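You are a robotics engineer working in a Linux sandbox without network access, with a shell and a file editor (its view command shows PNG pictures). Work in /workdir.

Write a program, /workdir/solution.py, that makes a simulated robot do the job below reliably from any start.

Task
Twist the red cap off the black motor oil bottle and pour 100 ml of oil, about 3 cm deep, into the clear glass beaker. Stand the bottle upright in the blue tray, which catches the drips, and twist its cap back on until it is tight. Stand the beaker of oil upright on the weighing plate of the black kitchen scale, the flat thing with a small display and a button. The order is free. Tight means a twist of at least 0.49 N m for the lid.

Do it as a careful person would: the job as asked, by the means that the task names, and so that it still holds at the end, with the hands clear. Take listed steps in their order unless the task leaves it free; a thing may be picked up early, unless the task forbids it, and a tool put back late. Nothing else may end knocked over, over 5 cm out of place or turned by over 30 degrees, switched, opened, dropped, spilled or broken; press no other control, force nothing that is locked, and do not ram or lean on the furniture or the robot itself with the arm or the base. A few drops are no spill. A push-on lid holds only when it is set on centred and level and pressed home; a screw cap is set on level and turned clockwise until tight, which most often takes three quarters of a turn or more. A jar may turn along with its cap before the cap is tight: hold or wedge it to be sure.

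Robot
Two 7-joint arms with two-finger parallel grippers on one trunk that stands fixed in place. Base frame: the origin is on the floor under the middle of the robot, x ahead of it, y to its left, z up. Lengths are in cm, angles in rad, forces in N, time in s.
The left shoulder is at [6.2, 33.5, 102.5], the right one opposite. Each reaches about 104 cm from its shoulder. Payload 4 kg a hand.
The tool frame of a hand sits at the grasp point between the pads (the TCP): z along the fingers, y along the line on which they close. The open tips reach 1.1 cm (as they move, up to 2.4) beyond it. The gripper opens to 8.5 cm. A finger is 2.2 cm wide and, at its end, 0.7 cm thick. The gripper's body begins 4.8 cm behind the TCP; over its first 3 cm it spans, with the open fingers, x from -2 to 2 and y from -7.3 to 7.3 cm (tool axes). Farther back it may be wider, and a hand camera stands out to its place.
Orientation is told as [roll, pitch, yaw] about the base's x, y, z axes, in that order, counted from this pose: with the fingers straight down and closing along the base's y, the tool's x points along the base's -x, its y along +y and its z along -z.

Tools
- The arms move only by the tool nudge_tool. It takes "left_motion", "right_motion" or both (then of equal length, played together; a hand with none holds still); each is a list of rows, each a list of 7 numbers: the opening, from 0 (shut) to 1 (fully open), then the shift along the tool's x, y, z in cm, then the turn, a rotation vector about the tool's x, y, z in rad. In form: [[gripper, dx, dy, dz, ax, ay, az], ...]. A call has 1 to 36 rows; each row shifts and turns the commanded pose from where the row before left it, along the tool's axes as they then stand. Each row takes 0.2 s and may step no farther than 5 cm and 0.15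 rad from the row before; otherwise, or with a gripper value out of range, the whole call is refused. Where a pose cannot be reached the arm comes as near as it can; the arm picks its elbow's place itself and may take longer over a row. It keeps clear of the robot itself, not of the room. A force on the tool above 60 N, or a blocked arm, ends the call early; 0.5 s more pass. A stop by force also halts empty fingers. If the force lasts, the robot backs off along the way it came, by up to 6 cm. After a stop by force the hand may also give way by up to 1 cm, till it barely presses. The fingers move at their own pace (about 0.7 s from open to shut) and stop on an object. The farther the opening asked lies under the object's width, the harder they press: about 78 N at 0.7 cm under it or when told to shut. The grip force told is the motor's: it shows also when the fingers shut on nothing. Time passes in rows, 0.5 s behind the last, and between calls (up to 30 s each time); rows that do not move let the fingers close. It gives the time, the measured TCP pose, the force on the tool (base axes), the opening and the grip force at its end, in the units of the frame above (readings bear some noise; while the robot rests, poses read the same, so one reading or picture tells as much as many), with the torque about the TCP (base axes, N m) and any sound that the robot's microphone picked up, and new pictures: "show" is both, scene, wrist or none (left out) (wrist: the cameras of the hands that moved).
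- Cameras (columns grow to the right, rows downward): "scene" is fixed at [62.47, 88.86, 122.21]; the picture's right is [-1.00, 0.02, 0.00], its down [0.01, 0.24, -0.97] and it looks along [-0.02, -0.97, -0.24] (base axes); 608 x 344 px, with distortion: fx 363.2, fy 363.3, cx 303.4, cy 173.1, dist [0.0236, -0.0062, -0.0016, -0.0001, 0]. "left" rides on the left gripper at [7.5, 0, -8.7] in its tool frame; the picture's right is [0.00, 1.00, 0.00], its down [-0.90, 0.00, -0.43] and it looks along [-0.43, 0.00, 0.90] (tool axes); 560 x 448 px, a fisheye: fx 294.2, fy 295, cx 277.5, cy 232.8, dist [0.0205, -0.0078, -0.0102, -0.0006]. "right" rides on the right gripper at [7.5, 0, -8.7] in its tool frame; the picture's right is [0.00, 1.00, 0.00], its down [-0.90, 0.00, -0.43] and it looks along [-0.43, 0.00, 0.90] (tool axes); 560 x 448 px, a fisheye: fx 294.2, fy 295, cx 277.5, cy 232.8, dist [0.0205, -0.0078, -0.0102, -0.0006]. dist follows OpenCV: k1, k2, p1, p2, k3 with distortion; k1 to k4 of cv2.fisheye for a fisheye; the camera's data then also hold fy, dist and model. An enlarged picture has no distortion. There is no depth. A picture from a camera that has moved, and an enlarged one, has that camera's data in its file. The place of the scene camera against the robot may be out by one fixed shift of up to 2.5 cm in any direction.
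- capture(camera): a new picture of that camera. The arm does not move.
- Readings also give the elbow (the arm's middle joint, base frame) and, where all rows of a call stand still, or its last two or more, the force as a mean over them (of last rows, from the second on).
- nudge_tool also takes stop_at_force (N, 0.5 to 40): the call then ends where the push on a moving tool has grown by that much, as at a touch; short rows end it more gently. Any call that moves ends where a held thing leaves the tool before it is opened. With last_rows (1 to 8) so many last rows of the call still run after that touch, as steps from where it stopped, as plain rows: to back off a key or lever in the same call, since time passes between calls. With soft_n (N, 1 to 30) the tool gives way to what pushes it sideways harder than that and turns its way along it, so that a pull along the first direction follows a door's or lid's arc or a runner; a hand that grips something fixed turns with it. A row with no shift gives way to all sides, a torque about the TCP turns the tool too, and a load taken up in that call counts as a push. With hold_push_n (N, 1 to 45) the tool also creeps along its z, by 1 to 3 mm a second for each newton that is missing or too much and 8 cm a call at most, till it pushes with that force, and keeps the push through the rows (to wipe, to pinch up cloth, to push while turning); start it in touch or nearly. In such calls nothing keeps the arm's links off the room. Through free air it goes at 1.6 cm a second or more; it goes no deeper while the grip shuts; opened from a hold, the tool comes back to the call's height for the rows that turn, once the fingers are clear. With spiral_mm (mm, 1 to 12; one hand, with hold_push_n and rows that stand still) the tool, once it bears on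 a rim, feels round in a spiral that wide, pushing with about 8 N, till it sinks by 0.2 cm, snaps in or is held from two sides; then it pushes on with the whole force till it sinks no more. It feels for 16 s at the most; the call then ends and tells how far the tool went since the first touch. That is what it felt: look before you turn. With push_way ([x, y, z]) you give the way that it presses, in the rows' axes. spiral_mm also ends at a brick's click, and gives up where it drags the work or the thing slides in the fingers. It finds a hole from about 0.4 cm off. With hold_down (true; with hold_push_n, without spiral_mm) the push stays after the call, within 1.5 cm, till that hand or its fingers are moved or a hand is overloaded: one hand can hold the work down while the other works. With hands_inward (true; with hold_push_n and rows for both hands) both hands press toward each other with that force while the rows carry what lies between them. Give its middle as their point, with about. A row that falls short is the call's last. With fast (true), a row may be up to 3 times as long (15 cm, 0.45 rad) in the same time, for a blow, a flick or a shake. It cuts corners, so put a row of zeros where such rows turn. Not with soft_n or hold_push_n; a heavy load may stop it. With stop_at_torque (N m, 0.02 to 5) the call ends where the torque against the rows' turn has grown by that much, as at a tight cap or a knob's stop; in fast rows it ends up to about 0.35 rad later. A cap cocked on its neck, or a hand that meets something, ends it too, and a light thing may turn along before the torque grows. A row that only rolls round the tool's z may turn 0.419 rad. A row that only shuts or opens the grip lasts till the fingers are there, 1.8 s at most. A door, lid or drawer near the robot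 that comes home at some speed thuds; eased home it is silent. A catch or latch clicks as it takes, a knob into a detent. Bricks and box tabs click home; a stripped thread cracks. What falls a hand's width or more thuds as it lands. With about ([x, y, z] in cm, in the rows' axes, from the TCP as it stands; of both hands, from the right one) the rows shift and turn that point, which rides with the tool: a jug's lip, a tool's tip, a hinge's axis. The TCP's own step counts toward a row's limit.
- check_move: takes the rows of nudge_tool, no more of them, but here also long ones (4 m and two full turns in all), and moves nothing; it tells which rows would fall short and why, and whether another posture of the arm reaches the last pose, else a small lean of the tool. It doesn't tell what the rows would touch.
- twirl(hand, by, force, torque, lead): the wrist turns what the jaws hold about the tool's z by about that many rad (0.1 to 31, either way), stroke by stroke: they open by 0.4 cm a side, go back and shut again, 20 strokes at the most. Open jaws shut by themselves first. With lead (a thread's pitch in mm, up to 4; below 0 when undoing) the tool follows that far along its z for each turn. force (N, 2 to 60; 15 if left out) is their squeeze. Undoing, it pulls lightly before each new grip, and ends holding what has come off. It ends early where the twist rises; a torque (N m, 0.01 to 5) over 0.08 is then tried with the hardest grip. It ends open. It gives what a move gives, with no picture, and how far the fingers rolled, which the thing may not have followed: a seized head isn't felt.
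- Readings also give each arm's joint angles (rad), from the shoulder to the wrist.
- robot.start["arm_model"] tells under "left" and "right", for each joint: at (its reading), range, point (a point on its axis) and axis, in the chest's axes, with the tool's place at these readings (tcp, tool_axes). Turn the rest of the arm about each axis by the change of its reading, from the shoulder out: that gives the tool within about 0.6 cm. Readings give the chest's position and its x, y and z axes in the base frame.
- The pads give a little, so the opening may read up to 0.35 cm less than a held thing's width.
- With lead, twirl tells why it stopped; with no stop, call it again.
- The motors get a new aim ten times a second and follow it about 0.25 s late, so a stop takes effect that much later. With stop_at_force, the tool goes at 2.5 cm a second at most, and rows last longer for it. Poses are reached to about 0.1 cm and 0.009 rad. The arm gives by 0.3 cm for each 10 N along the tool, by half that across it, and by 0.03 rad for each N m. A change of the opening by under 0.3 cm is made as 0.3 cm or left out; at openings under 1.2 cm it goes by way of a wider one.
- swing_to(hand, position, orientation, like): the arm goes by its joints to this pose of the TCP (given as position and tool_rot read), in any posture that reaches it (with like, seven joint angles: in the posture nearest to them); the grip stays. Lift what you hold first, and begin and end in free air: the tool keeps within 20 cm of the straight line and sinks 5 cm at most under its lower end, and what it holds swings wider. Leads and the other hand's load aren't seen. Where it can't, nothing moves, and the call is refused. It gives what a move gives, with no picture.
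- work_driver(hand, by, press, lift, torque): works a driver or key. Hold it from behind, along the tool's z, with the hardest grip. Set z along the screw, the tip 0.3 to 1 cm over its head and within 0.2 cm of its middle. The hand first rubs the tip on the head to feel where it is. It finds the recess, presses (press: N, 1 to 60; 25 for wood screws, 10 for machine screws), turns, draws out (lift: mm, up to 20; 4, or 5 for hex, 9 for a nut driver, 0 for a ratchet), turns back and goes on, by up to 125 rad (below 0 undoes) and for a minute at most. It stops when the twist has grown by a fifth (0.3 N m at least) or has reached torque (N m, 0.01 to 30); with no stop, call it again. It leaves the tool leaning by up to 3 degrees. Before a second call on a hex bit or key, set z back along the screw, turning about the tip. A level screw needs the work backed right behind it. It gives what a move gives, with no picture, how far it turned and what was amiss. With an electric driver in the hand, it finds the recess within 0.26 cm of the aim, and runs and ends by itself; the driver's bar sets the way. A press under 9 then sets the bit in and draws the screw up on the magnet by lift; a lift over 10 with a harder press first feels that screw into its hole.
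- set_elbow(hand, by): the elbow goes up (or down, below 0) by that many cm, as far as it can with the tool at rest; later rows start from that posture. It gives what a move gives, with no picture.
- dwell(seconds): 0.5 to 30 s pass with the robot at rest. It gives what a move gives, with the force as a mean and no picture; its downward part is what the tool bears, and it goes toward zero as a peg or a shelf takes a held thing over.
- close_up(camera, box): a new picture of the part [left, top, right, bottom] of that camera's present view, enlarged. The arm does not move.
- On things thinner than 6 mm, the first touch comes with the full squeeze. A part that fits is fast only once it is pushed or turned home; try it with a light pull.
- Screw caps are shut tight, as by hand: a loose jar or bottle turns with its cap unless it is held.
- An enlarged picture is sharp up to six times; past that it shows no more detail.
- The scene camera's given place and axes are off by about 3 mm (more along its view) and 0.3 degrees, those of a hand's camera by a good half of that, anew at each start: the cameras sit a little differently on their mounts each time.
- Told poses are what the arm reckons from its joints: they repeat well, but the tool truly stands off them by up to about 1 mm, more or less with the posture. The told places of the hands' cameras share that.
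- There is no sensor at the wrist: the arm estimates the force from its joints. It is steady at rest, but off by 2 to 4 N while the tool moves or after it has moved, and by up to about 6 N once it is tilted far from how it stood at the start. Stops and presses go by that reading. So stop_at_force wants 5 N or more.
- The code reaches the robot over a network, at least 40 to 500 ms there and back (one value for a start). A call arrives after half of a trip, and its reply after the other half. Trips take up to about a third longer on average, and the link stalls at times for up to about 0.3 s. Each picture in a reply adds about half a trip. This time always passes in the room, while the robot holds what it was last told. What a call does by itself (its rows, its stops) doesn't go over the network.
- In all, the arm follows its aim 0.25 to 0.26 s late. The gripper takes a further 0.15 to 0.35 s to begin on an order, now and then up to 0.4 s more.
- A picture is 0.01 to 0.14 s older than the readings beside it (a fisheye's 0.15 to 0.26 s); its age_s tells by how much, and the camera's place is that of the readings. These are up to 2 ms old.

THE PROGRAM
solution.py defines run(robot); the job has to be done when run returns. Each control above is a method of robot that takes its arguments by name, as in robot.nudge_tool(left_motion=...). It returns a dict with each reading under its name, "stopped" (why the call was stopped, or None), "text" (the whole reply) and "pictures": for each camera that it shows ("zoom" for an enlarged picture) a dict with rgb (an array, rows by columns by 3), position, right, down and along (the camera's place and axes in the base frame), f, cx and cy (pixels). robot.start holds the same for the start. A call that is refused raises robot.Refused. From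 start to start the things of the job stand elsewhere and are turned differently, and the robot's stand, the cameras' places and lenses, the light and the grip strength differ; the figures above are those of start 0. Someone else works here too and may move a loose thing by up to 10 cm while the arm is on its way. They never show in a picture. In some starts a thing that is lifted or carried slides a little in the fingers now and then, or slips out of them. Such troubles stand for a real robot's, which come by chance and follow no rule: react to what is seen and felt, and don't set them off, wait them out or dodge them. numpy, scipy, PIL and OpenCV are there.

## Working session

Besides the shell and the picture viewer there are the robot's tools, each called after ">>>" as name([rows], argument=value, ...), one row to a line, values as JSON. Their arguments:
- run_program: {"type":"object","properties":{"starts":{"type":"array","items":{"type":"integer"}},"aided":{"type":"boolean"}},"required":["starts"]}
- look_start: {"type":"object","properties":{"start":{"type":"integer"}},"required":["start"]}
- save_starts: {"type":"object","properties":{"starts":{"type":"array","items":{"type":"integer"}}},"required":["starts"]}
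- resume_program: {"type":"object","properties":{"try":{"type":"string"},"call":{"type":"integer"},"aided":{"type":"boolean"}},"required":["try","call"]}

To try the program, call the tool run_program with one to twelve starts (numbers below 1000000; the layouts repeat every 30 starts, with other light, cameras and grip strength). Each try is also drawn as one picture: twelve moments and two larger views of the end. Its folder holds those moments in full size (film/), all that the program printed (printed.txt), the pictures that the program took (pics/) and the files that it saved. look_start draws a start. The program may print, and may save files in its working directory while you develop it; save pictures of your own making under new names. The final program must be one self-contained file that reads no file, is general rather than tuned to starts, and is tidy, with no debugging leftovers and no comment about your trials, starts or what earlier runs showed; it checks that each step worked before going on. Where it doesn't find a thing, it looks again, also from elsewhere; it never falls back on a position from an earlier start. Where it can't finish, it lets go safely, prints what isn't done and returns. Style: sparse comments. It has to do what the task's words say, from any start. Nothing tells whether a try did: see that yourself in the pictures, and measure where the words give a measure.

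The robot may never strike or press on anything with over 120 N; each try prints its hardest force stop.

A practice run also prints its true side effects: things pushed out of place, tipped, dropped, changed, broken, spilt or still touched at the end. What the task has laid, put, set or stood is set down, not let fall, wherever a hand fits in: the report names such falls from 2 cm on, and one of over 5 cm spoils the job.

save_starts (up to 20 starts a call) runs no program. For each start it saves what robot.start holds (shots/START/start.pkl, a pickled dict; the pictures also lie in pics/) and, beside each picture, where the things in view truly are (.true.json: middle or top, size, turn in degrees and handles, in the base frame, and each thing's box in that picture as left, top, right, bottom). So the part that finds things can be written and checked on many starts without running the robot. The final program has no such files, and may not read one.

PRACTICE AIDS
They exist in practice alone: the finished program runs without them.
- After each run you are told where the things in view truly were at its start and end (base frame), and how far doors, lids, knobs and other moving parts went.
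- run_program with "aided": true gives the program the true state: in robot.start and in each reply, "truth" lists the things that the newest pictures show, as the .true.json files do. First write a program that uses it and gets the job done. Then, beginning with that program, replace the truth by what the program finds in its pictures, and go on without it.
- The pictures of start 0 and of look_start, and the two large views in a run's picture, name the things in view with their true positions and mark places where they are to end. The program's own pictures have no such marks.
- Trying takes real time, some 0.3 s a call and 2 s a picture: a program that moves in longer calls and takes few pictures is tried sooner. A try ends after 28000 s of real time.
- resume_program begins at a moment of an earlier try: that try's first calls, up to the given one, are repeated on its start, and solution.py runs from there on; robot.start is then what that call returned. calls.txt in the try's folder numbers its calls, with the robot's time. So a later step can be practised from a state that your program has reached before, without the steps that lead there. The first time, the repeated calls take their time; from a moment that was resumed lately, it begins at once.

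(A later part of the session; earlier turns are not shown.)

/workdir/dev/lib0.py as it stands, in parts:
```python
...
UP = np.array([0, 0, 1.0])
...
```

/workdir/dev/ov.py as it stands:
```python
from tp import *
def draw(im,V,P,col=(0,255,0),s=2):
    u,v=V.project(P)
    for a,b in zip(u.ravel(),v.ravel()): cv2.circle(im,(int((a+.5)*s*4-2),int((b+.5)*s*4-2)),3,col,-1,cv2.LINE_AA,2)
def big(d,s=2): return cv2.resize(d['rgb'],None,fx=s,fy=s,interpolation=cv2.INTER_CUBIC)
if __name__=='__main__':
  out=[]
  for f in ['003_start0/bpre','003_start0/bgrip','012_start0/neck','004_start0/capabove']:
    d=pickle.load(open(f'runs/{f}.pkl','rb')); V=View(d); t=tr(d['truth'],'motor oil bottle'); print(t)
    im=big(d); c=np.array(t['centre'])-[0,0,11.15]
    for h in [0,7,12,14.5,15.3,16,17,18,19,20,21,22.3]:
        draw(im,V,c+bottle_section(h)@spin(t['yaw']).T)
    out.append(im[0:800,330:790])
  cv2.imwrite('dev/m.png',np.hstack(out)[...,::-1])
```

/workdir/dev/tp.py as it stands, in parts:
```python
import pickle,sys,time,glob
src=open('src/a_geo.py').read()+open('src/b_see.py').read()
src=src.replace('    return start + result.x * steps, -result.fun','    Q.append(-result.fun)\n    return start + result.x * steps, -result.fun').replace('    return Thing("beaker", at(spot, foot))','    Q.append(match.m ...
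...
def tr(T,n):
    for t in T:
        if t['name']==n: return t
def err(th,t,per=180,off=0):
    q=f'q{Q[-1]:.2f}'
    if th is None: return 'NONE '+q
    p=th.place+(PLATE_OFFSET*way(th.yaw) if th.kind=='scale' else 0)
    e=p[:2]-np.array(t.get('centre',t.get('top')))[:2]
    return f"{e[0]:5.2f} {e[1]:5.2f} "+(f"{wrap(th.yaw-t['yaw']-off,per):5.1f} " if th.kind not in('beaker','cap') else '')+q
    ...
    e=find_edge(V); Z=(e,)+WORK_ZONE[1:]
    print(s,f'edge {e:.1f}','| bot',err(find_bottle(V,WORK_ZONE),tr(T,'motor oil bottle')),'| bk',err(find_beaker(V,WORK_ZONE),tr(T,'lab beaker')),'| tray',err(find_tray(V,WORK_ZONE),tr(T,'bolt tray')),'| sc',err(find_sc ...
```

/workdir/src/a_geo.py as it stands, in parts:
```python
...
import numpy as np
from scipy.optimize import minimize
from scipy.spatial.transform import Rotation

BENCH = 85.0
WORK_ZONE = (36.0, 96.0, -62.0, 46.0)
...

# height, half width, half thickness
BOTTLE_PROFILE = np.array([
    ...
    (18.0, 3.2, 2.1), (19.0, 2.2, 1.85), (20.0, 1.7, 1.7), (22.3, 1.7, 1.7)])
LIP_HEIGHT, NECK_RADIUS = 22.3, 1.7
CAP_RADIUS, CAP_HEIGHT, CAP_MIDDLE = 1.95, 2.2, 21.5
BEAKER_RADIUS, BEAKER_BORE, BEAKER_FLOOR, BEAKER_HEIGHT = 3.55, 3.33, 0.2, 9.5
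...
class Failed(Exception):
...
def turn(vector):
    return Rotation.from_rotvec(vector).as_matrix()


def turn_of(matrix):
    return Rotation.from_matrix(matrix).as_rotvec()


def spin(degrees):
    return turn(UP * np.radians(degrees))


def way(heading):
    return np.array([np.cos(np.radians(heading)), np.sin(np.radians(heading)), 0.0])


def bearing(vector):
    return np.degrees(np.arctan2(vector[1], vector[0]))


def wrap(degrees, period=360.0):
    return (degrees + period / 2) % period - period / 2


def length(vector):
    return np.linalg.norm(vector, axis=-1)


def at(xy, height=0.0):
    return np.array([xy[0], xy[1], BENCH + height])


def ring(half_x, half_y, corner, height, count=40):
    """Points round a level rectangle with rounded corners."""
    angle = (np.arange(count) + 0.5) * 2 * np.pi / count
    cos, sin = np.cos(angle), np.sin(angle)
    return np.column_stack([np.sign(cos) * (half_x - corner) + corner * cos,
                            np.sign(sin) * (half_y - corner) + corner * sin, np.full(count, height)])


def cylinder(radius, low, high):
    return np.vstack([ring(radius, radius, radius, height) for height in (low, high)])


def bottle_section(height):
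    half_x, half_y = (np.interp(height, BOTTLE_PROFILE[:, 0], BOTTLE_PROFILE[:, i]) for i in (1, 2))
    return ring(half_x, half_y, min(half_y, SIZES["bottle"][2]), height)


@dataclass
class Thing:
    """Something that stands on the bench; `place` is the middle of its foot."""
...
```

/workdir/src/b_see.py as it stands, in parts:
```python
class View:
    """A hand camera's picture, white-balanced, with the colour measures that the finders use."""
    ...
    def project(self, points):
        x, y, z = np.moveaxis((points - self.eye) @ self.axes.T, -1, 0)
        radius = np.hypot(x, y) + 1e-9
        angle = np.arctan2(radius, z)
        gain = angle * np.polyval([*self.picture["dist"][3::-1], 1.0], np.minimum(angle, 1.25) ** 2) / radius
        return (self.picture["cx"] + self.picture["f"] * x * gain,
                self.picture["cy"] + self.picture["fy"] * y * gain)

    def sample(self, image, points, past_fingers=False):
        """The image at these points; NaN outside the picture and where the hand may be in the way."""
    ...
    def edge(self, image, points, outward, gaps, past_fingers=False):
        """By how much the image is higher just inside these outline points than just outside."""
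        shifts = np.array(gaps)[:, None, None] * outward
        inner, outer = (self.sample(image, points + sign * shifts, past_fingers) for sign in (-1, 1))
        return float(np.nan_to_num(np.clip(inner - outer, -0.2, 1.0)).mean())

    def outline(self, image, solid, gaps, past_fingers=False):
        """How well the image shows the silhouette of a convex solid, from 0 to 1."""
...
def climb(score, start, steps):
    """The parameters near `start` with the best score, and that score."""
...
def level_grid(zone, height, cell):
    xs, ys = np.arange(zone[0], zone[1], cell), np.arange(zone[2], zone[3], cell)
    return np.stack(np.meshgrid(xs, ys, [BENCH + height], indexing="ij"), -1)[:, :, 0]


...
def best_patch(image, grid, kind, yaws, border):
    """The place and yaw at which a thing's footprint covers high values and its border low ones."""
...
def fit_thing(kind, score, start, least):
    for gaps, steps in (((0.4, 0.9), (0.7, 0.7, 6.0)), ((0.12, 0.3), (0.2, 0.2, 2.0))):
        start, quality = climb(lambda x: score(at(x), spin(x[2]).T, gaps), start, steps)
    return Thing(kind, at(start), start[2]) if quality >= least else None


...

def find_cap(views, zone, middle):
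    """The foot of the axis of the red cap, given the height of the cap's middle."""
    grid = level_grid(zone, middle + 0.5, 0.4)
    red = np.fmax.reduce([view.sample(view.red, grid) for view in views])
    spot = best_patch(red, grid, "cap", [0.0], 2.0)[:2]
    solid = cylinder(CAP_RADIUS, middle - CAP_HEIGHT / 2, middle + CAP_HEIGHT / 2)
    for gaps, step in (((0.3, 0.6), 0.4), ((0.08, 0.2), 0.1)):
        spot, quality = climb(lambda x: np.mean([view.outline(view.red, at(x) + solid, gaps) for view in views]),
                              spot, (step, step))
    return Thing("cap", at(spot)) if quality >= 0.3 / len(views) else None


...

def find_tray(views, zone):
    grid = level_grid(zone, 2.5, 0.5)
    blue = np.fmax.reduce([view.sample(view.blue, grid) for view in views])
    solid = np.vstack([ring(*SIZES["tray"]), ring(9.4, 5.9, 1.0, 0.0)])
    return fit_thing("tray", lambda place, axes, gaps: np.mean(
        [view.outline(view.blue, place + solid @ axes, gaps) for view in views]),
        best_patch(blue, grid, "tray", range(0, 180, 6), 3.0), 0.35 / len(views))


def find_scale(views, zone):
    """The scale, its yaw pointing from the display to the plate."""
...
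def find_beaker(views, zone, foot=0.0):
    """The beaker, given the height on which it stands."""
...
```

View /workdir/dev/m.png

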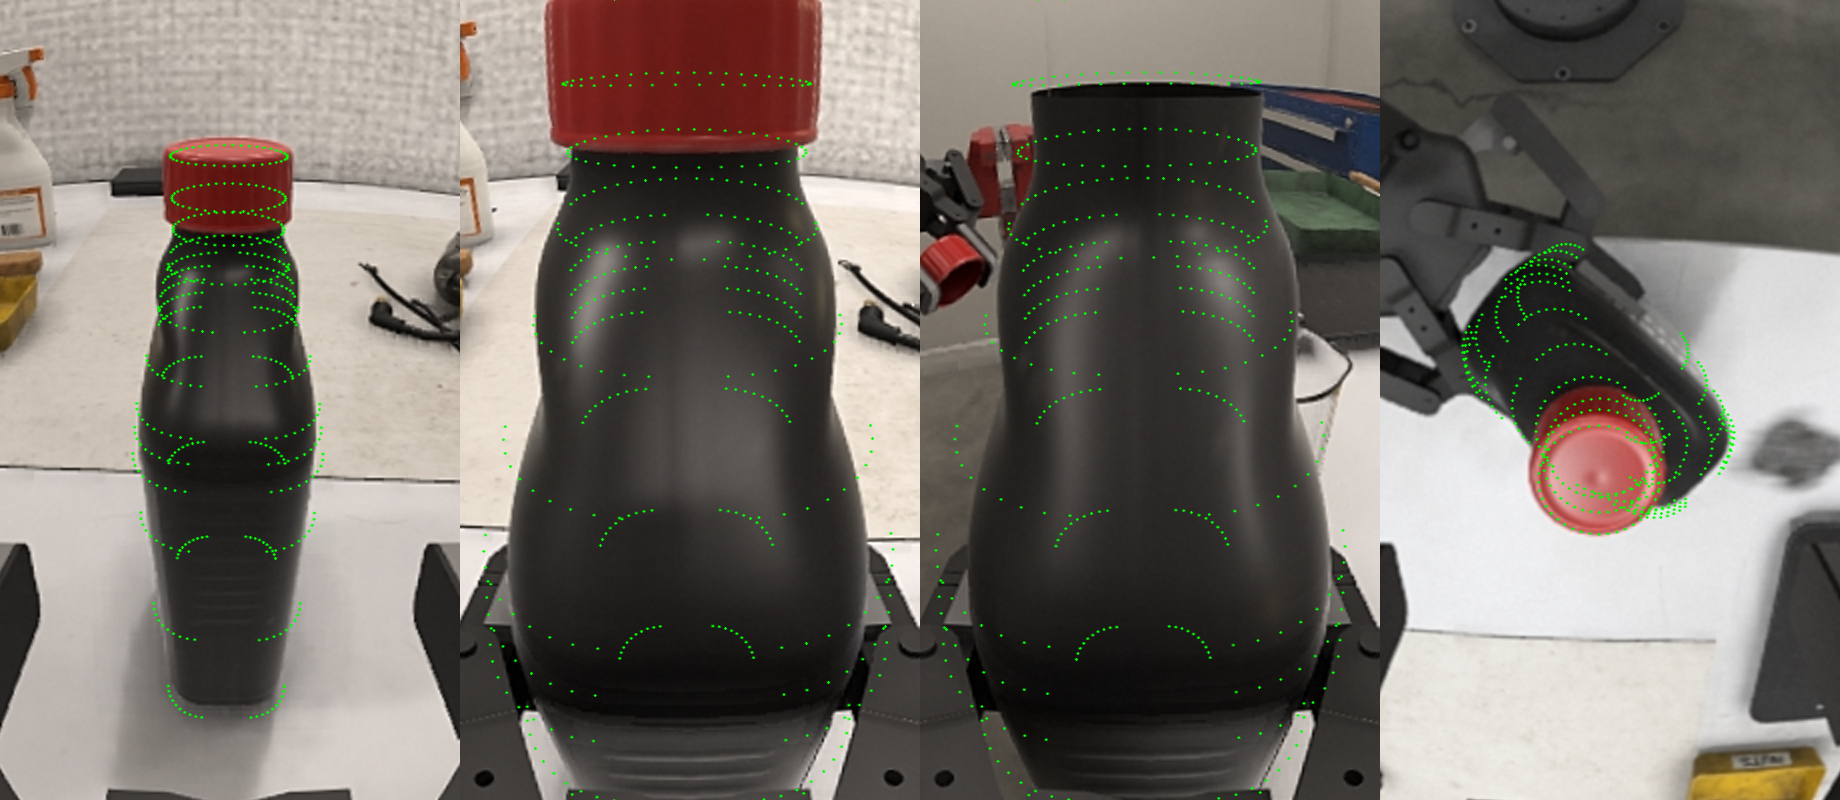

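```bash
cd /workdir && cat > dev/cal.py <<'E'
from tp import *
from scipy.optimize import least_squares
from scipy.interpolate import PchipInterpolator as PI
def rays(d,uv):
    a=(uv[:,0]-d['cx'])/d['f']; b=(uv[:,1]-d['cy'])/d.get('fy',d['f'])
    if d.get('model')=='fisheye':
        r=np.hypot(a,b); t=r.copy()
        for i in range(8): t=r/np.polyval([*d['dist'][3::-1],1],t*t)
        D=np.c_[a/r*np.sin(t),b/r*np.sin(t),np.cos(t)]
    else: D=np.c_[a,b,np.ones(len(a))]
    D=D@np.array([d['right'],d['down'],d['along']]); return D/length(D)[:,None]
H=np.array([0,0.3,1,14,15,16,17,18,19,20,21,22.3])
A0=np.array([5.4,5.7,5.85,5.85,5.75,5.4,4.4,3.2,2.2,1.7,1.6,1.6]); B0=np.array([2.5,2.75,2.85,2.85,2.8,2.65,2.4,2.1,1.85,1.65,1.6,1.6]); N0=np.array([4,4,4,4,4,3.7,3.3,2.8,2.3,2,2,2.])
def sd(P,A,B,N):
    h=np.clip(P[...,2],0,22.3); a,b,n=[np.interp(h,H,X) for X in(A,B,N)]
    x,y=np.abs(P[...,0])+1e-6,np.abs(P[...,1])+1e-6
    rho=((x/a)**n+(y/b)**n)**(1/n)
    g=np.hypot((x/a)**(n-1)/a,(y/b)**(n-1)/b)*rho**(1-n)
    s=(rho-1)/g
    return np.maximum(s,np.maximum(-P[...,2],P[...,2]-22.3))
data=[]
fs=[f'runs/014_start{s}/{n}.pkl' for s in range(10) for n in('bol','bor')]+['runs/003_start0/bpre.pkl','runs/003_start0/bgrip.pkl','runs/012_start0/neck.pkl','runs/005_start0/neck.pkl']
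for f in fs:
    d=pickle.load(open(f,'rb')); t=tr(d['truth'],'motor oil bottle')
    if t is None: continue
    im=cv2.GaussianBlur(d['rgb'].astype(np.float32),(0,0),1.0); v=im.max(2); w=np.percentile(v,90)
    lv=cv2.dilate(v,np.ones((11,11))); dv=cv2.erode(v,np.ones((11,11)))
    m=((v<(lv+dv)/2)&(lv-dv>.18*w)|(v<.3*w)&(lv-dv<=.18*w)).astype(np.uint8)
    e=(m>0)&(cv2.erode(m,np.array([[0,1,0],[1,1,1],[0,1,0]],np.uint8))==0)&(lv-dv>.18*w)&(dv<.3*w)&(cv2.dilate(im[...,0]-im[...,1],np.ones((9,9)))<25)
    yy,xx=np.nonzero(e); gx,gy=cv2.Sobel(v,-1,1,0)[yy,xx]/8,cv2.Sobel(v,-1,0,1)[yy,xx]/8
    k=((lv+dv)/2-v)[yy,xx]/(gx*gx+gy*gy+1e-3); uv=np.c_[xx+np.clip(k*gx,-1,1),yy+np.clip(k*gy,-1,1)]
    c=np.array([*t['centre'][:2],85.0]); D=rays(d,uv)@spin(t['yaw']); o=(d['position']-c)@spin(t['yaw'])
    t0=-(o[:2]@D[:,:2].T)/(D[:,:2]**2).sum(1)
    ts=np.linspace(np.linalg.norm(o-[0,0,11])-14,np.linalg.norm(o-[0,0,11])+14,140)
    S=sd(o+D[:,None]*ts[None,:,None],A0,B0,N0); keep=np.abs(S.min(1))<.45
    idx=np.nonzero(keep)[0]; idx=idx[np.linspace(0,len(idx)-1,150).astype(int)]
    data.append((o,D[idx],ts,np.linalg.norm(o-[0,0,11])))
n=len(H)
def unpack(x): return A0+x[:n],B0+x[n:2*n],N0+x[2*n:3*n]
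def res(x):
    A,B,N=unpack(x); r=[]
    for i,(o,D,ts,dist) in enumerate(data):
        e=x[3*n+3*i:3*n+3*i+3]
        r.append(sd(o+e+D[:,None]*ts[None,:,None],A,B,N).min(1)*(3 if dist<22 else 1))
    pri=np.r_[x[:2*n]*.15,x[2*n:3*n]*.1,x[3*n:]*.5,(A-B)[-2:]*5,(N-2)[-3:]*5,np.diff(A[2:4])*5,np.diff(B[2:4])*5,np.diff(N[:4])*5,np.diff(A[-2:])*3]
    return np.r_[np.concatenate(r),pri]
from scipy.sparse import lil_matrix
x0=np.zeros(3*n+3*len(data)); m=len(res(x0)); sp=np.zeros((m,len(x0))); sp[:,:3*n]=1
for i in range(len(data)): sp[150*i:150*i+150,3*n+3*i:3*n+3*i+3]=1
off=150*len(data)+3*n
for j in range(3*len(data)): sp[off+j,3*n+j]=1
s=least_squares(res,x0,jac_sparsity=sp,loss='soft_l1',f_scale=.05,max_nfev=14,diff_step=None)
print(np.c_[(H,*unpack(s.x))]); print(np.median(np.abs(s.fun[:150*len(data)]))); print(s.x[3*n:].reshape(-1,3).T)
E
time python3 dev/cal.py
```

```text
[[ 0.    6.19  3.26  3.92]
 [ 0.3   5.07  1.68  3.92]
 [ 1.    5.83  2.53  3.92]
 [14.    5.86  2.87  3.92]
 [15.    5.71  2.53  5.22]
 [16.    5.2   2.45  4.78]
 [17.    4.3   1.63  4.84]
 [18.    3.32  2.21  2.68]
 [19.    1.9   1.94  4.05]
 [20.    2.06  1.7   2.  ]
 [21.    1.64  1.63  2.  ]
 [22.3   1.67  1.67  2.  ]]
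0.03673333401607983
[[ 0.18 -0.05 -0.03 -0.14  0.    0.09 -0.32 -0.49 -0.28 -0.44  0.04  0.12  0.22 -0.05 -0.07  0.1   0.22  0.04  0.26 -0.08  0.13 -0.34 -0.2  -0.34]
 [ 0.15 -0.01  0.23  0.26 -0.04 -0.07  0.03 -0.03  0.11 -0.1   0.22  0.22 -0.03  0.24 -0.14  0.13  0.11  0.12  0.09 -0.05  0.01 -0.01 -0.12 -0.04]
 [-0.03 -0.04 -0.15  0.05 -0.04  0.04  0.08 -0.12  0.02  0.08  0.12  0.29  0.09 -0.24 -0.19  0.15 -0.    0.   -0.27 -0.45 -0.24  0.01  0.01  0.01]]
real	0m14.262s
user	0m13.513s
sys	0m0.317s
```

```bash
cd /workdir && python3 - <<'E'
s=open('dev/cal.py').read()
i=s.index('n=len(H)')
s=s[:i]+'''
H=np.r_[0,.2,.5,1,np.arange(13,22.31,.3)]
X0=np.array([14.95,20.2,5.85,2.85,1.63,4,.4,1.])
def unpack(x):
    h0,h1,a,b,r,nb,ch,pw=X0+x[:8]; t=np.clip((H-h0)/(h1-h0),0,1); t=t*t*(3-2*t); c=ch*np.interp(H,[0,.2,.5,1],[1,.35,.08,0])
    return a+(r-a)*t-c,b+(r-b)*t-c,nb+(2-nb)*t**pw
def res(x):
    A,B,N=unpack(x); r=[]
    for i,(o,D,ts,dist) in enumerate(data):
        e=x[8+3*i:8+3*i+3]
        r.append(sd(o+e+D[:,None]*ts[None,:,None],A,B,N).min(1)*(3 if dist<22 else 1))
    return np.r_[np.concatenate(r),x[8:]*.6]
x0=np.zeros(8+3*len(data)); m=len(res(x0)); sp=np.zeros((m,len(x0))); sp[:150*len(data),:8]=1
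for i in range(len(data)): sp[150*i:150*i+150,8+3*i:8+3*i+3]=1
for j in range(3*len(data)): sp[150*len(data)+j,8+j]=1
s=least_squares(res,x0,jac_sparsity=sp,loss='cauchy',f_scale=.06,max_nfev=30)
print(X0+s.x[:8]); print(np.median(np.abs(s.fun[:150*len(data)].reshape(-1,150)),axis=1)); print(s.x[8:].reshape(-1,3).T)
'''
open('dev/cal2.py','w').write(s)
E
time python3 dev/cal2.py
```

```text
[14.55 20.29  5.84  2.75  1.9   4.18 -0.    0.93]
[0.03 0.03 0.03 0.03 0.04 0.02 0.04 0.07 0.04 0.1  0.04 0.02 0.03 0.02 0.04 0.06 0.08 0.04 0.05 0.04 0.05 0.54 0.39 0.48]
[[ 0.16 -0.06 -0.04 -0.2   0.    0.11 -0.26 -0.11 -0.15 -0.21  0.04 -0.03  0.23 -0.09 -0.04  0.05  0.07  0.03  0.14 -0.18  0.12 -0.02 -0.01  0.05]
 [ 0.23 -0.08  0.17  0.19  0.02 -0.07 -0.11 -0.02  0.11 -0.27  0.26  0.26 -0.04  0.21 -0.07  0.2   0.07  0.16  0.   -0.    0.02  0.08 -0.09  0.01]
 [-0.    0.05  0.01  0.01 -0.01  0.13  0.05 -0.07  0.07  0.02  0.16  0.07  0.1  -0.1  -0.13  0.16  0.04  0.06 -0.1  -0.18  0.02  0.1   0.03  0.05]]
real	0m11.550s
user	0m11.188s
sys	0m0.288s
```

```bash
cd /workdir && python3 - <<'E'
s=open('dev/cal2.py').read()
s=s.replace("(3 if dist<22 else 1)","(2 if dist<22 else .5)").replace("loss='cauchy',f_scale=.06,max_nfev=30","loss='soft_l1',f_scale=.06,max_nfev=40").replace("x[8:]*.6]","x[8:]*.3]").replace("keep=np.abs(S.min(1))<.45","zz=(o+D*ts[S.argmin(1)][:,None])[:,2]; keep=(np.abs(S.min(1))<.45)&((zz<18.5)|('neck' in f))&((zz>14)|(np.linalg.norm(o-[0,0,11])>22))")
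s+='''
from ov import draw,big
out=[]
A,B,N=unpack(s.x)
for i in (-4,-3,-2,-1):
    d=pickle.load(open(fs[i],'rb')); V=View(d); t=tr(d['truth'],'motor oil bottle'); im=big(d)
    c=np.array([*t['centre'][:2],85.0])-spin(t['yaw'])@s.x[8:].reshape(-1,3)[i]
    for h,a,b,nn in zip(H,A,B,N):
        an=np.linspace(0,2*np.pi,200); P=np.c_[a*np.sign(np.cos(an))*np.abs(np.cos(an))**(2/nn),b*np.sign(np.sin(an))*np.abs(np.sin(an))**(2/nn),np.full(200,h)]@spin(t['yaw']).T+c
        u,v=V.project(P); draw(im,V,P[[u.argmin(),u.argmax()]] if h<22.2 else P[::5])
    out.append(im[0:800,330:790])
cv2.imwrite('dev/m.png',np.hstack(out)[...,::-1])
'''
open('dev/cal3.py','w').write(s)
E
time python3 dev/cal3.py
```

```text
[14.21 22.09  5.84  2.72  1.39  4.34 -0.09  0.55]
[0.03 0.02 0.02 0.02 0.02 0.01 0.02 0.04 0.02 0.04 0.03 0.01 0.01 0.02 0.03 0.04 0.05 0.02 0.03 0.02 0.03 0.2  0.21 0.19]
[[ 0.2   0.02 -0.04 -0.1   0.11  0.1  -0.32 -0.2  -0.17 -0.53  0.08 -0.03  0.22 -0.21 -0.05  0.08  0.19  0.04  0.28  0.04  0.24 -0.87 -0.7  -2.45]
 [ 0.16 -0.03  0.19  0.23 -0.04 -0.05 -0.03 -0.02  0.1   0.04  0.21  0.27 -0.01  0.26 -0.08  0.08  0.07  0.08  0.07 -0.15  0.01  0.03 -0.12 -0.01]
 [ 0.02 -0.07  0.02 -0.13 -0.06  0.03  0.21 -0.49 -0.09  0.36  0.17 -0.09  0.26 -0.13 -0.15  0.32 -0.15 -0.01 -0.26 -0.59 -0.25  0.51  0.29  1.33]]
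real	0m13.267s
user	0m12.638s
sys	0m0.255s
```

```bash
cd /workdir && cat > dev/cal4.py <<'E'
from ov import *
def sec(h,h0=14.7,h1=20.4,a=5.85,b=2.8,r=1.63,nb=4):
    t=np.clip((h-h0)/(h1-h0),0,1); t=t*t*(3-2*t)
    a,b,nn=a+(r-a)*t,b+(r-b)*t,nb+(2-nb)*t
    an=np.linspace(0,2*np.pi,200); return np.c_[a*np.sign(np.cos(an))*np.abs(np.cos(an))**(2/nn),b*np.sign(np.sin(an))*np.abs(np.sin(an))**(2/nn),np.full(200,h)]
out=[]
for f,dy in [('003_start0/bpre',0),('003_start0/bgrip',0),('012_start0/neck',-.1),('005_start0/neck',0)]:
    d=pickle.load(open(f'runs/{f}.pkl','rb')); V=View(d); t=tr(d['truth'],'motor oil bottle'); im=big(d)
    c=np.array([*t['centre'][:2],85.0])+dy*-V.axes[0]*1
    for h in np.r_[0,4,8,11,np.arange(13,22.31,.3)]:
        P=sec(h)@spin(t['yaw']).T+c
        u,v=V.project(P); draw(im,V,P[[u.argmin(),u.argmax()]] if 0<h<22.2 else P[::5])
    out.append(im[0:800,330:790])
cv2.imwrite('dev/m.png',np.hstack(out)[...,::-1])
E
python3 dev/cal4.py
```

```text
(no output)
```

View /workdir/dev/m.png

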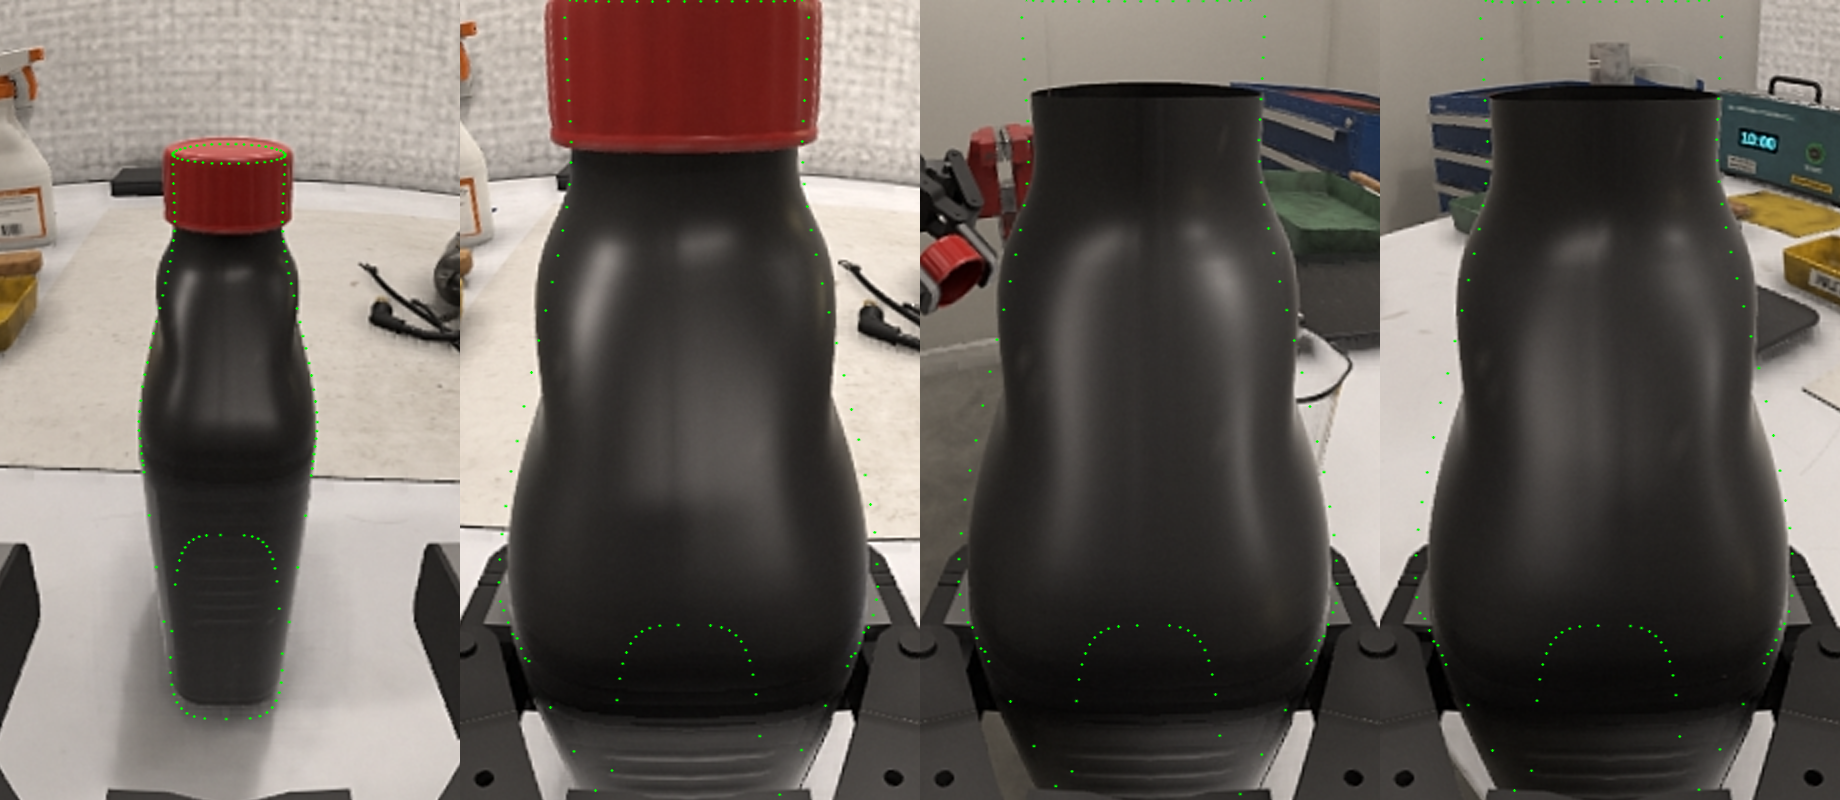

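```bash
cd /workdir && cat > dev/cal5.py <<'E'
from ov import *
exec(open('dev/cal.py').read().split('H=np.array')[0].split('PI\n')[1])
for f in ['012_start0/neck','005_start0/neck','003_start0/bgrip']:
    d=pickle.load(open(f'runs/{f}.pkl','rb')); V=View(d); t=tr(d['truth'],'motor oil bottle')
    c=np.array([*t['centre'][:2],85.0]); w=way(t['yaw']); w=w*np.sign(w@(c-V.eye)); n=np.cross(UP,w)
    print(f,'cam',(V.eye-c)@np.c_[w,n,UP])
    rgb=cv2.GaussianBlur(np.log(d['rgb'].astype(np.float32)+10),(0,0),.8)
    o=[]
    for h in [20.8,20.4,20,19.6,19.2,18.8,18.4,18,17.6,17.2,16.8]:
        x=-np.interp(h,[16.8,18,19.5],[1.5,.8,.3]); y0=np.interp(h,[16.8,17.6,18.4,19.2,20,21],[2,2.05,2,1.8,1.58,1.55])
        e=[]
        for sg in(1,-1):
            ys=y0+np.arange(-.2,.2,.005); P=c+x*w+h*UP+sg*ys[:,None]*n
            pr=np.stack([V.sample(np.ascontiguousarray(rgb[...,k]),P) for k in range(3)],1)
            g=np.linalg.norm(pr[6:]-pr[:-6],axis=1); e.append(ys[3+g.argmax()])
        o.append((h,x,np.mean(e),(e[0]-e[1])/2))
    print(np.array(o).T)
    hs=np.arange(20.5,21.6,.01); pr=V.sample(V.shade,c+hs[:,None]*UP+1.6*w); print('far top',hs[2+np.argmin(pr[4:]-pr[:-4])])
out=[]
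import os
print(sorted(os.listdir('runs/011_start0')))
for f in ['011_start0/q3','011_start0/q6','011_start0/q10']:
    d=pickle.load(open(f'runs/{f}.pkl','rb')); print(d['rgb'].shape,d.get('model'))
    out.append(cv2.resize(d['rgb'],(500,500)))
cv2.imwrite('dev/m.png',np.hstack(out)[...,::-1])
E
python3 dev/cal5.py
```

```text
012_start0/neck cam [-8.8  -0.03 21.46]
[[20.8  20.4  20.   19.6  19.2  18.8  18.4  18.   17.6  17.2  16.8 ]
 [-0.3  -0.3  -0.3  -0.3  -0.4  -0.53 -0.67 -0.8  -1.03 -1.27 -1.5 ]
 [ 1.56  1.59  1.73  1.81  1.95  2.01  2.18  1.98  2.16  2.12  2.09]
 [-0.13 -0.16  0.03 -0.04  0.04 -0.03  0.    0.1  -0.07 -0.08 -0.09]]
far top 20.860000000000056
005_start0/neck cam [-8.85 -0.04 21.44]
[[20.8  20.4  20.   19.6  19.2  18.8  18.4  18.   17.6  17.2  16.8 ]
 [-0.3  -0.3  -0.3  -0.3  -0.4  -0.53 -0.67 -0.8  -1.03 -1.27 -1.5 ]
 [ 1.54  1.59  1.58  1.66  1.75  2.01  2.15  2.19  2.2   2.17  2.14]
 [-0.04 -0.08 -0.08 -0.04 -0.05 -0.06 -0.03 -0.02 -0.03 -0.03 -0.04]]
far top 20.82000000000005
003_start0/bgrip cam [-8.77  0.05 21.49]
[[20.8  20.4  20.   19.6  19.2  18.8  18.4  18.   17.6  17.2  16.8 ]
 [-0.3  -0.3  -0.3  -0.3  -0.4  -0.53 -0.67 -0.8  -1.03 -1.27 -1.5 ]
 [ 1.64  1.72  1.59  1.73  1.81  2.01  2.15  2.19  2.22  2.19  2.15]
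 [-0.07  0.03  0.03  0.12  0.03  0.02  0.03  0.01  0.01  0.01  0.02]]
far top 20.960000000000072
['calls.txt', 'film', 'film.png', 'pics', 'printed.txt', 'q0.pkl', 'q1.pkl', 'q10.pkl', 'q11.pkl', 'q12.pkl', 'q13.pkl', 'q2.pkl', 'q3.pkl', 'q4.pkl', 'q5.pkl', 'q6.pkl', 'q7.pkl', 'q8.pkl', 'q9.pkl', 'solution.py']
(560, 560, 3) None
(560, 560, 3) None
(560, 560, 3) None
```

View /workdir/dev/m.png

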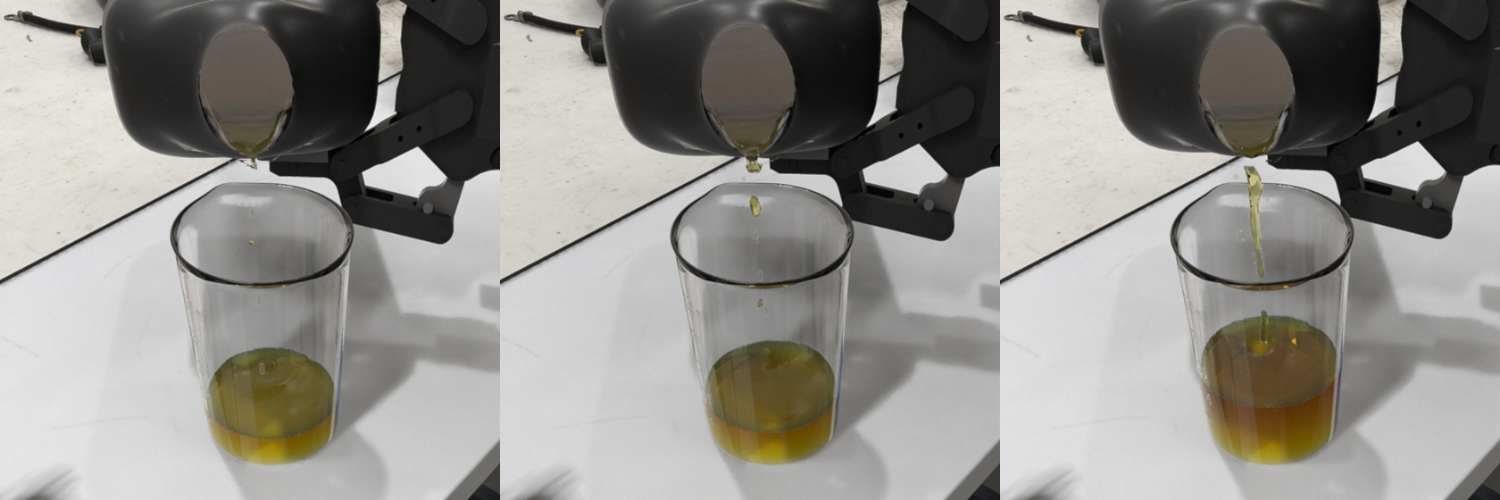

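```bash
cd /workdir && python3 - <<'E'
s=open('src/a_geo.py').read()
i=s.index('# height, half width'); j=s.index('LIP_HEIGHT')
s=s[:i]+'''# the neck's outline as the hand that holds the bottle sees it: depth, half width, height
NECK_OUTLINE = np.array([
    (-0.3, 1.57, 20.8), (-0.3, 1.58, 20.4), (-0.3, 1.59, 20.0), (-0.3, 1.68, 19.6), (-0.4, 1.81, 19.2),
    (-0.53, 2.01, 18.8), (-0.67, 2.15, 18.4), (-0.8, 2.19, 18.0), (-1.03, 2.21, 17.6), (-1.27, 2.18, 17.2)])
'''+s[j:]
i=s.index('def bottle_section'); j=s.index('@dataclass')
s=s[:i]+'''def bottle_halves(height):
    """Half the bottle's width and half its thickness at a height."""
    narrowed = smooth(np.clip((height - 14.7) / 5.7, 0, 1))
    return 5.85 - 4.2 * narrowed, 2.85 - 1.2 * narrowed


def bottle_body():
    angle = np.linspace(0, 2 * np.pi, 40, endpoint=False)
    section = np.column_stack([np.cos(angle), np.sin(angle)])
    section = np.sign(section) * np.sqrt(np.abs(section))
    return np.vstack([np.column_stack([section * bottle_halves(height), np.full(len(angle), height)])
                      for height in (0.4, 14.7, 15.5, 16.3, 18.0)])


'''+s[j:]
s=s.replace('''def at(xy''','''def smooth(share):
    return share * share * (3 - 2 * share)


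def at(xy''')
s=s.replace('''def way(heading):
    return np.array([np.cos(np.radians(heading)), np.sin(np.radians(heading)), 0.0])
''','''def way(heading):
    heading = np.radians(heading)
    return np.stack([np.cos(heading), np.sin(heading), 0 * heading], -1)


def aim(heading, pitch):
    """Tool axes, as columns, for fingers that point along `heading`, dipped by `pitch`, the camera on top."""
    z = way(heading) * np.cos(np.radians(pitch)) - UP * np.sin(np.radians(pitch))
    y = way(heading - 90.0)
    return np.stack([np.cross(y, z), y, z], -1)
''')
s=s.replace('''    return np.degrees(np.arctan2(vector[1], vector[0]))''','''    return np.degrees(np.arctan2(vector[..., 1], vector[..., 0]))''')
s=s.replace('from scipy.optimize import minimize\n','from scipy.ndimage import map_coordinates\nfrom scipy.optimize import minimize\n')
open('src/a_geo.py','w').write(s)

s=open('src/b_see.py').read()
i=s.index('def find_cap'); j=s.index('def find_tray')
s=s[:i]+'''def find_clutter(views, things, edge):
    """A map of the distance to whatever else lies on the bench, in cells of 1 cm over the work zone."""
    grid = level_grid(WORK_ZONE, 1.0, 1.0)
    cover = np.fmin.reduce([view.sample(np.maximum(view.dark, view.colour / 0.4), grid) for view in views])
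    taken = (np.nan_to_num(cover) > 0.8) & (grid[..., 0] > edge + 1.5)
    for thing in things:
        taken &= thing.distance(grid) > (7.0 if thing.kind == "bottle" else 2.5)
    taken = cv2.morphologyEx(taken.astype(np.uint8), cv2.MORPH_OPEN, np.ones((2, 2), np.uint8))
    return cv2.distanceTransform(1 - taken, cv2.DIST_L2, 5)


def fit_cap(views, middle, rise=False):
    """The middle of the cap near `middle` and the fit's quality; with `rise` its height is fitted too."""
    solid = cylinder(CAP_RADIUS, -CAP_HEIGHT / 2, CAP_HEIGHT / 2)
    free = np.eye(3)[:3 if rise else 2]
    for gaps, step in (((0.3, 0.7), 0.5), ((0.06, 0.15), 0.1)):
        shift, quality = climb(
            lambda x: np.mean([view.outline(view.red, middle + x @ free + solid, gaps, True) for view in views]),
            np.zeros(len(free)), np.full(len(free), step))
        middle = middle + shift @ free
    return middle, quality


def find_cap(views, zone, height=CAP_HEIGHT / 2):
    """The red cap, given the height of its middle over the bench."""
    grid = level_grid(zone, height + 0.5, 0.4)
    reds = [np.nan_to_num(view.sample(view.red, grid)) for view in views]
    fits = [fit_cap(views, at(best_patch(red, grid, "cap", [0.0], 2.0), height))
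            for red in [np.min(reds, axis=0), *reds][:2 * len(views) - 1]]
    middle, quality = max(fits, key=lambda fit: fit[1])
    return Thing("cap", at(middle)) if quality >= 0.35 / len(views) else None


def body_score(views):
    body = bottle_body()
    return lambda place, axes, gaps: np.mean([view.outline(view.dark, place + body @ axes, gaps) for view in views])


def find_bottle(views, zone):
    """The bottle with its cap on."""
    cap = find_cap(views, zone, CAP_MIDDLE)
    if cap is None:
        return None
    score = body_score(views)
    yaw = max(range(0, 180, 5), key=lambda yaw: score(cap.place, spin(yaw).T, (0.3, 0.7)))
    body = fit_thing("bottle", score, (*cap.place[:2], yaw), 0.2 / len(views))
    return body and replace(body, place=cap.place)


'''+s[j:]
s+='''def find_neck(view, foot, axes):
    """The foot of the bottle in the hand whose camera this is; the bottle's x points away from the hand."""
    heights = np.linspace(NECK_OUTLINE[-1, 2], NECK_OUTLINE[0, 2], 25)
    side = np.column_stack([np.interp(-heights, -NECK_OUTLINE[:, 2], column) for column in NECK_OUTLINE.T])
    top = ring(1.57, 1.57, 1.57, 20.88, 72)
    top = top[top[:, 0] > 0.6]
    points = np.vstack([side, side * (1, -1, 1), top]) @ axes.T
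    outward = np.repeat([axes[:, 1], -axes[:, 1], axes[:, 2]], [len(side), len(side), len(top)], axis=0)
    shade = view.shade / 0.6

    def score(shift, gaps):
        return view.edge(shade, foot + axes @ shift + points, outward, gaps)

    slides = [np.array([x, 0.0, z]) for x in np.arange(-1.6, 1.7, 0.4) for z in np.arange(-1.6, 1.7, 0.2)]
    shift = max(slides, key=lambda slide: score(slide, (0.08, 0.16)))
    shift, quality = climb(lambda x: score(x, (0.04, 0.09)), shift, (0.2, 0.05, 0.1))
    return foot + axes @ shift if quality >= 0.3 else None


def oil_volume(view, beaker):
    """The oil in the beaker, in ml."""
    def score(x, gaps):
        body = cylinder(BEAKER_BORE, BEAKER_FLOOR, BEAKER_FLOOR + abs(x[2]))
        return view.outline(view.yellow, beaker.place + (x[0], x[1], 0) + body, gaps)

    depth = max(np.arange(0, 7, 0.1), key=lambda depth: score((0, 0, depth), (0.15, 0.4)))
    fit, quality = climb(lambda x: score(x, (0.1, 0.25)), (0, 0, depth), (0.15, 0.15, 0.15))
    return np.pi * BEAKER_BORE ** 2 * abs(fit[2]) if quality >= 0.12 else 0.0


'''
open('src/b_see.py','w').write(s)
E
cat > src/c_arm.py <<'E'
FULL_OPENING = 8.5
TRAVEL_HEIGHT = 29.0
SHOULDERS = {"left": np.array([6.2, 33.5, 102.5]), "right": np.array([6.2, -33.5, 102.5])}
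UPPER_ARM, FOREARM, WRIST_TO_TCP = 42.1, 31.4, 31.0
WRIST_BENT_DOWN = [0.3, 0.0, -0.2, 1.4, 0.0, 1.3, -0.3]
WRIST_BENT_UP = [0.0, 0.7, 0.0, 2.0, 0.0, -1.0, 0.0]
TOOL_AT_ZERO = np.diag([-1.0, 1.0, -1.0])

# balls that enclose the open hand: x, y, z in the tool frame, and radius
HAND = np.array([
    (0, 4.9, 0.5, 1.4), (0, -4.9, 0.5, 1.4), (0, 5.7, -2.8, 1.6), (0, -5.7, -2.8, 1.6), (0, 5.2, -6.3, 2.2),
    (0, -5.2, -6.3, 2.2), (0, 0, -8, 3.2), (0, 0, -12, 4.2), (0, 0, -18, 4.7), (0, 0, -25, 4.7),
    (0, 0, -31, 4.7), (7.5, 0, -9.8, 2.6), (-5.5, 0, -12, 3.2), (6, 0, -17, 3.2)])


class Slipped(Failed):
    pass


class Arm:
    def __init__(self, robot, readings, side):
        self.robot, self.readings, self.side = robot, readings, side
        self.opening = FULL_OPENING
        self.held_width = None

    @property
    def position(self):
        return np.array(self.readings[self.side + "_position"], float)

    @property
    def axes(self):
        return Rotation.from_euler("xyz", self.readings[self.side + "_tool_rot"]).as_matrix() @ TOOL_AT_ZERO

    @property
    def heading(self):
        return wrap(bearing(self.axes[:, 1]) + 90)

    @property
    def pitch(self):
        return np.degrees(np.arctan2(-self.axes[2, 2], self.axes[2, 0]))

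    @property
    def width(self):
        return self.readings[self.side + "_width"]

    def radial(self, place):
        return bearing(place - SHOULDERS[self.side])

    def ease(self, tcp, axes):
        """How far, in about cm, these poses lie within the arm's reach and its wrist's range."""
        wrist = tcp - WRIST_TO_TCP * axes[..., 2]
        span = wrist - SHOULDERS[self.side]
        distance = length(span)[..., None]
        along = span / distance
        upward = UP - along * along[..., 2:]
        upward /= length(upward)[..., None]
        to_elbow = (UPPER_ARM ** 2 - FOREARM ** 2 + distance ** 2) / (2 * distance)
        forearm = span - to_elbow * along - np.sqrt(np.maximum(UPPER_ARM ** 2 - to_elbow ** 2, 0)) * upward
        bend = np.arccos(np.clip((forearm * axes[..., 2]).sum(-1) / FOREARM, -1, 1))
        return np.minimum.reduce([distance[..., 0] - 29.5, 71 - distance[..., 0], 20 * (2 - bend), wrist[..., 0] - 18])

    def look(self):
        return View(self.robot.capture(camera=self.side)["pictures"][self.side])

    def follow(self, poses, start=None, **options):
        """Goes through the (position, axes) poses; returns why the arm was stopped, or None."""
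        position, axes = start or (self.position, self.axes)
        rows = []
        for next_position, next_axes in poses:
            shift, rotation = axes.T @ (next_position - position), turn_of(axes.T @ next_axes)
            parts = int(max(length(shift) / 4.8, length(rotation) / 0.145)) + 1
            for part in range(parts):
                step = turn(-rotation * part / parts) @ shift / parts
                rows.append([float(x) for x in (self.opening / FULL_OPENING, *step, *rotation / parts)])
            position, axes = next_position, next_axes
        for first in range(0, len(rows), 36):
            reply = self.robot.nudge_tool(**{self.side + "_motion": rows[first:first + 36]}, **options)
            self.readings.update(reply)
            if self.held_width and self.width < self.held_width - 0.6:
                self.held_width = None
                raise Slipped(f"something slipped out of the {self.side} hand")
            if reply["stopped"]:
                return reply["stopped"]
        return None

    def line(self, position, heading=None, pitch=None, step=3.5):
        here = np.array([*self.position, self.heading, self.pitch])
        there = np.array([*position, here[3] if heading is None else heading, here[4] if pitch is None else pitch])
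        change = there - here
        count = int(max(length(change[:3]) / step, length(change[3:]) / 6)) + 1
        return [(x[:3], aim(x[3], x[4])) for x in np.linspace(here, there, count + 1)[1:]]

    def drive(self, poses, **options):
        """Follows poses that have to be reached."""
        stopped = self.follow(poses, **options)
        position, axes = poses[-1]
        if stopped or length(self.position - position) > 1.2 or length(turn_of(self.axes.T @ axes)) > 0.08:
            raise Failed(f"the {self.side} arm did not get through: {stopped or 'out of reach'}")

    def move(self, position, heading=None, pitch=None, step=3.5):
        self.drive(self.line(position, heading, pitch, step))

    def rise(self, height=TRAVEL_HEIGHT):
        if self.position[2] < BENCH + height - 1:
            self.move(at(self.position, height))

    def travel(self, position, heading, pitch, step=3.5):
        """Moves up, across over all that stands on the bench, and down."""
        if length(self.position - position) > 3 or abs(self.heading - heading) > 15:
            self.rise()
            self.move(at(position, max(TRAVEL_HEIGHT, position[2] - BENCH)), heading, pitch, step)
        self.move(position, heading, pitch, step)

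    def swing(self, position, heading, pitch, like):
        orientation = Rotation.from_matrix(aim(heading, pitch) @ TOOL_AT_ZERO).as_euler("xyz")
        self.readings.update(self.robot.swing_to(hand=self.side, position=[float(x) for x in position],
                                                 orientation=orientation.tolist(), like=like))
        if length(self.position - position) > 1.2:
            raise Failed(f"the {self.side} arm did not get through its swing")

    def touch(self, shift, force):
        """Feels its way along `shift`; tells whether it met something."""
        return self.follow(self.line(self.position + shift, step=0.3), stop_at_force=force) is not None

    def open(self, width=FULL_OPENING):
        self.opening, self.held_width = width, None
        self.follow([(self.position, self.axes)])

    def grip(self, expected, squeeze_to=0.0):
        """Shuts the fingers on something of the expected width."""
        self.open(squeeze_to)
        if abs(self.width - expected) > 0.45:
            width = self.width
            self.open()
            raise Failed(f"the {self.side} hand shut on {width:.1f} cm instead of {expected:.1f} cm")
        self.held_width = self.width


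E
sed -i 's/^if __name__==.__main__.:$/if __name__=="__main__":/' dev/tp.py
python3 - <<'E'
s=open('/workdir/dev/tp.py').read()
s=s.replace("""'| bot',err(find_bottle(V,WORK_ZONE),tr(T,'motor oil bottle')),""","""'| bot',err(find_bottle(V,WORK_ZONE),tr(T,'motor oil bottle')),""")
s+='''    th=[find_bottle(V,WORK_ZONE),find_beaker(V,WORK_ZONE),find_tray(V,WORK_ZONE),find_scale(V,Z)]
    C=find_clutter(V,th,e); im=np.clip(C*25,0,255).astype(np.uint8)[::-1,::-1]
    ims=globals().setdefault('ims',[]); ims.append(cv2.resize(im,None,fx=3,fy=3,interpolation=0))
  cv2.imwrite('dev/m.png',np.vstack([np.hstack(ims[:5]),np.hstack(ims[5:])]))
'''
open('/workdir/dev/tp.py','w').write(s)
E
cd /workdir; python3 dev/tp.py
```

```text
0 edge 50.0 | bot -0.11 -0.11  -0.5 q0.43 | bk  0.00  0.05 q0.67 | tray  0.09  0.39   0.4 q0.44 | sc -0.09  0.31   0.6 q0.43 0.6s
1 edge 49.5 | bot -0.11  0.27   1.5 q0.57 | bk  0.00  0.35 q0.68 | tray -0.21  0.49   0.5 q0.37 | sc  0.05  0.28   0.7 q0.36 0.6s
2 edge 45.0 | bot  0.01  0.25  -2.7 q0.48 | bk  0.15  0.10 q0.51 | tray -0.11  0.12  -0.2 q0.44 | sc  0.11  0.03   0.5 q0.40 0.6s
3 edge 45.0 | bot  0.08  0.16  -0.9 q0.50 | bk  0.00  0.35 q1.02 | tray  0.22  0.29   0.5 q0.50 | sc -0.03  0.33   0.8 q0.44 0.6s
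4 edge 44.8 | bot -0.04  0.72  -1.4 q0.38 | bk -0.45  0.70 q0.67 | tray -0.06  0.75   0.9 q0.47 | sc -0.22  0.21   0.1 q0.38 0.6s
5 edge 39.8 | bot -0.25  0.73   1.1 q0.46 | bk -0.05  0.35 q0.79 | tray -0.38  0.56  -0.2 q0.38 | sc -0.16  0.33   1.1 q0.39 0.6s
6 edge 49.5 | bot  0.08 -0.10  -3.0 q0.48 | bk -0.40  0.05 q0.35 | tray  0.33  0.15  -0.3 q0.40 | sc  0.15 -0.10   0.4 q0.34 0.6s
7 edge 49.5 | bot -0.24  0.44   3.1 q0.40 | bk  0.25  0.05 q0.40 | tray  0.21  0.21   0.2 q0.35 | sc -0.29  0.14   0.2 q0.38 0.6s
8 edge 49.5 | bot -0.21  0.02   0.2 q0.50 | bk -0.25  0.00 q0.39 | tray -0.19  0.16   0.2 q0.42 | sc -0.29  0.50   1.0 q0.38 0.6s
9 edge 44.8 | bot -0.06  0.08   1.0 q0.36 | bk  0.25 -0.35 q0.53 | tray  0.36  0.08   0.1 q0.36 | sc  0.05 -0.17  -0.0 q0.40 0.5s
```

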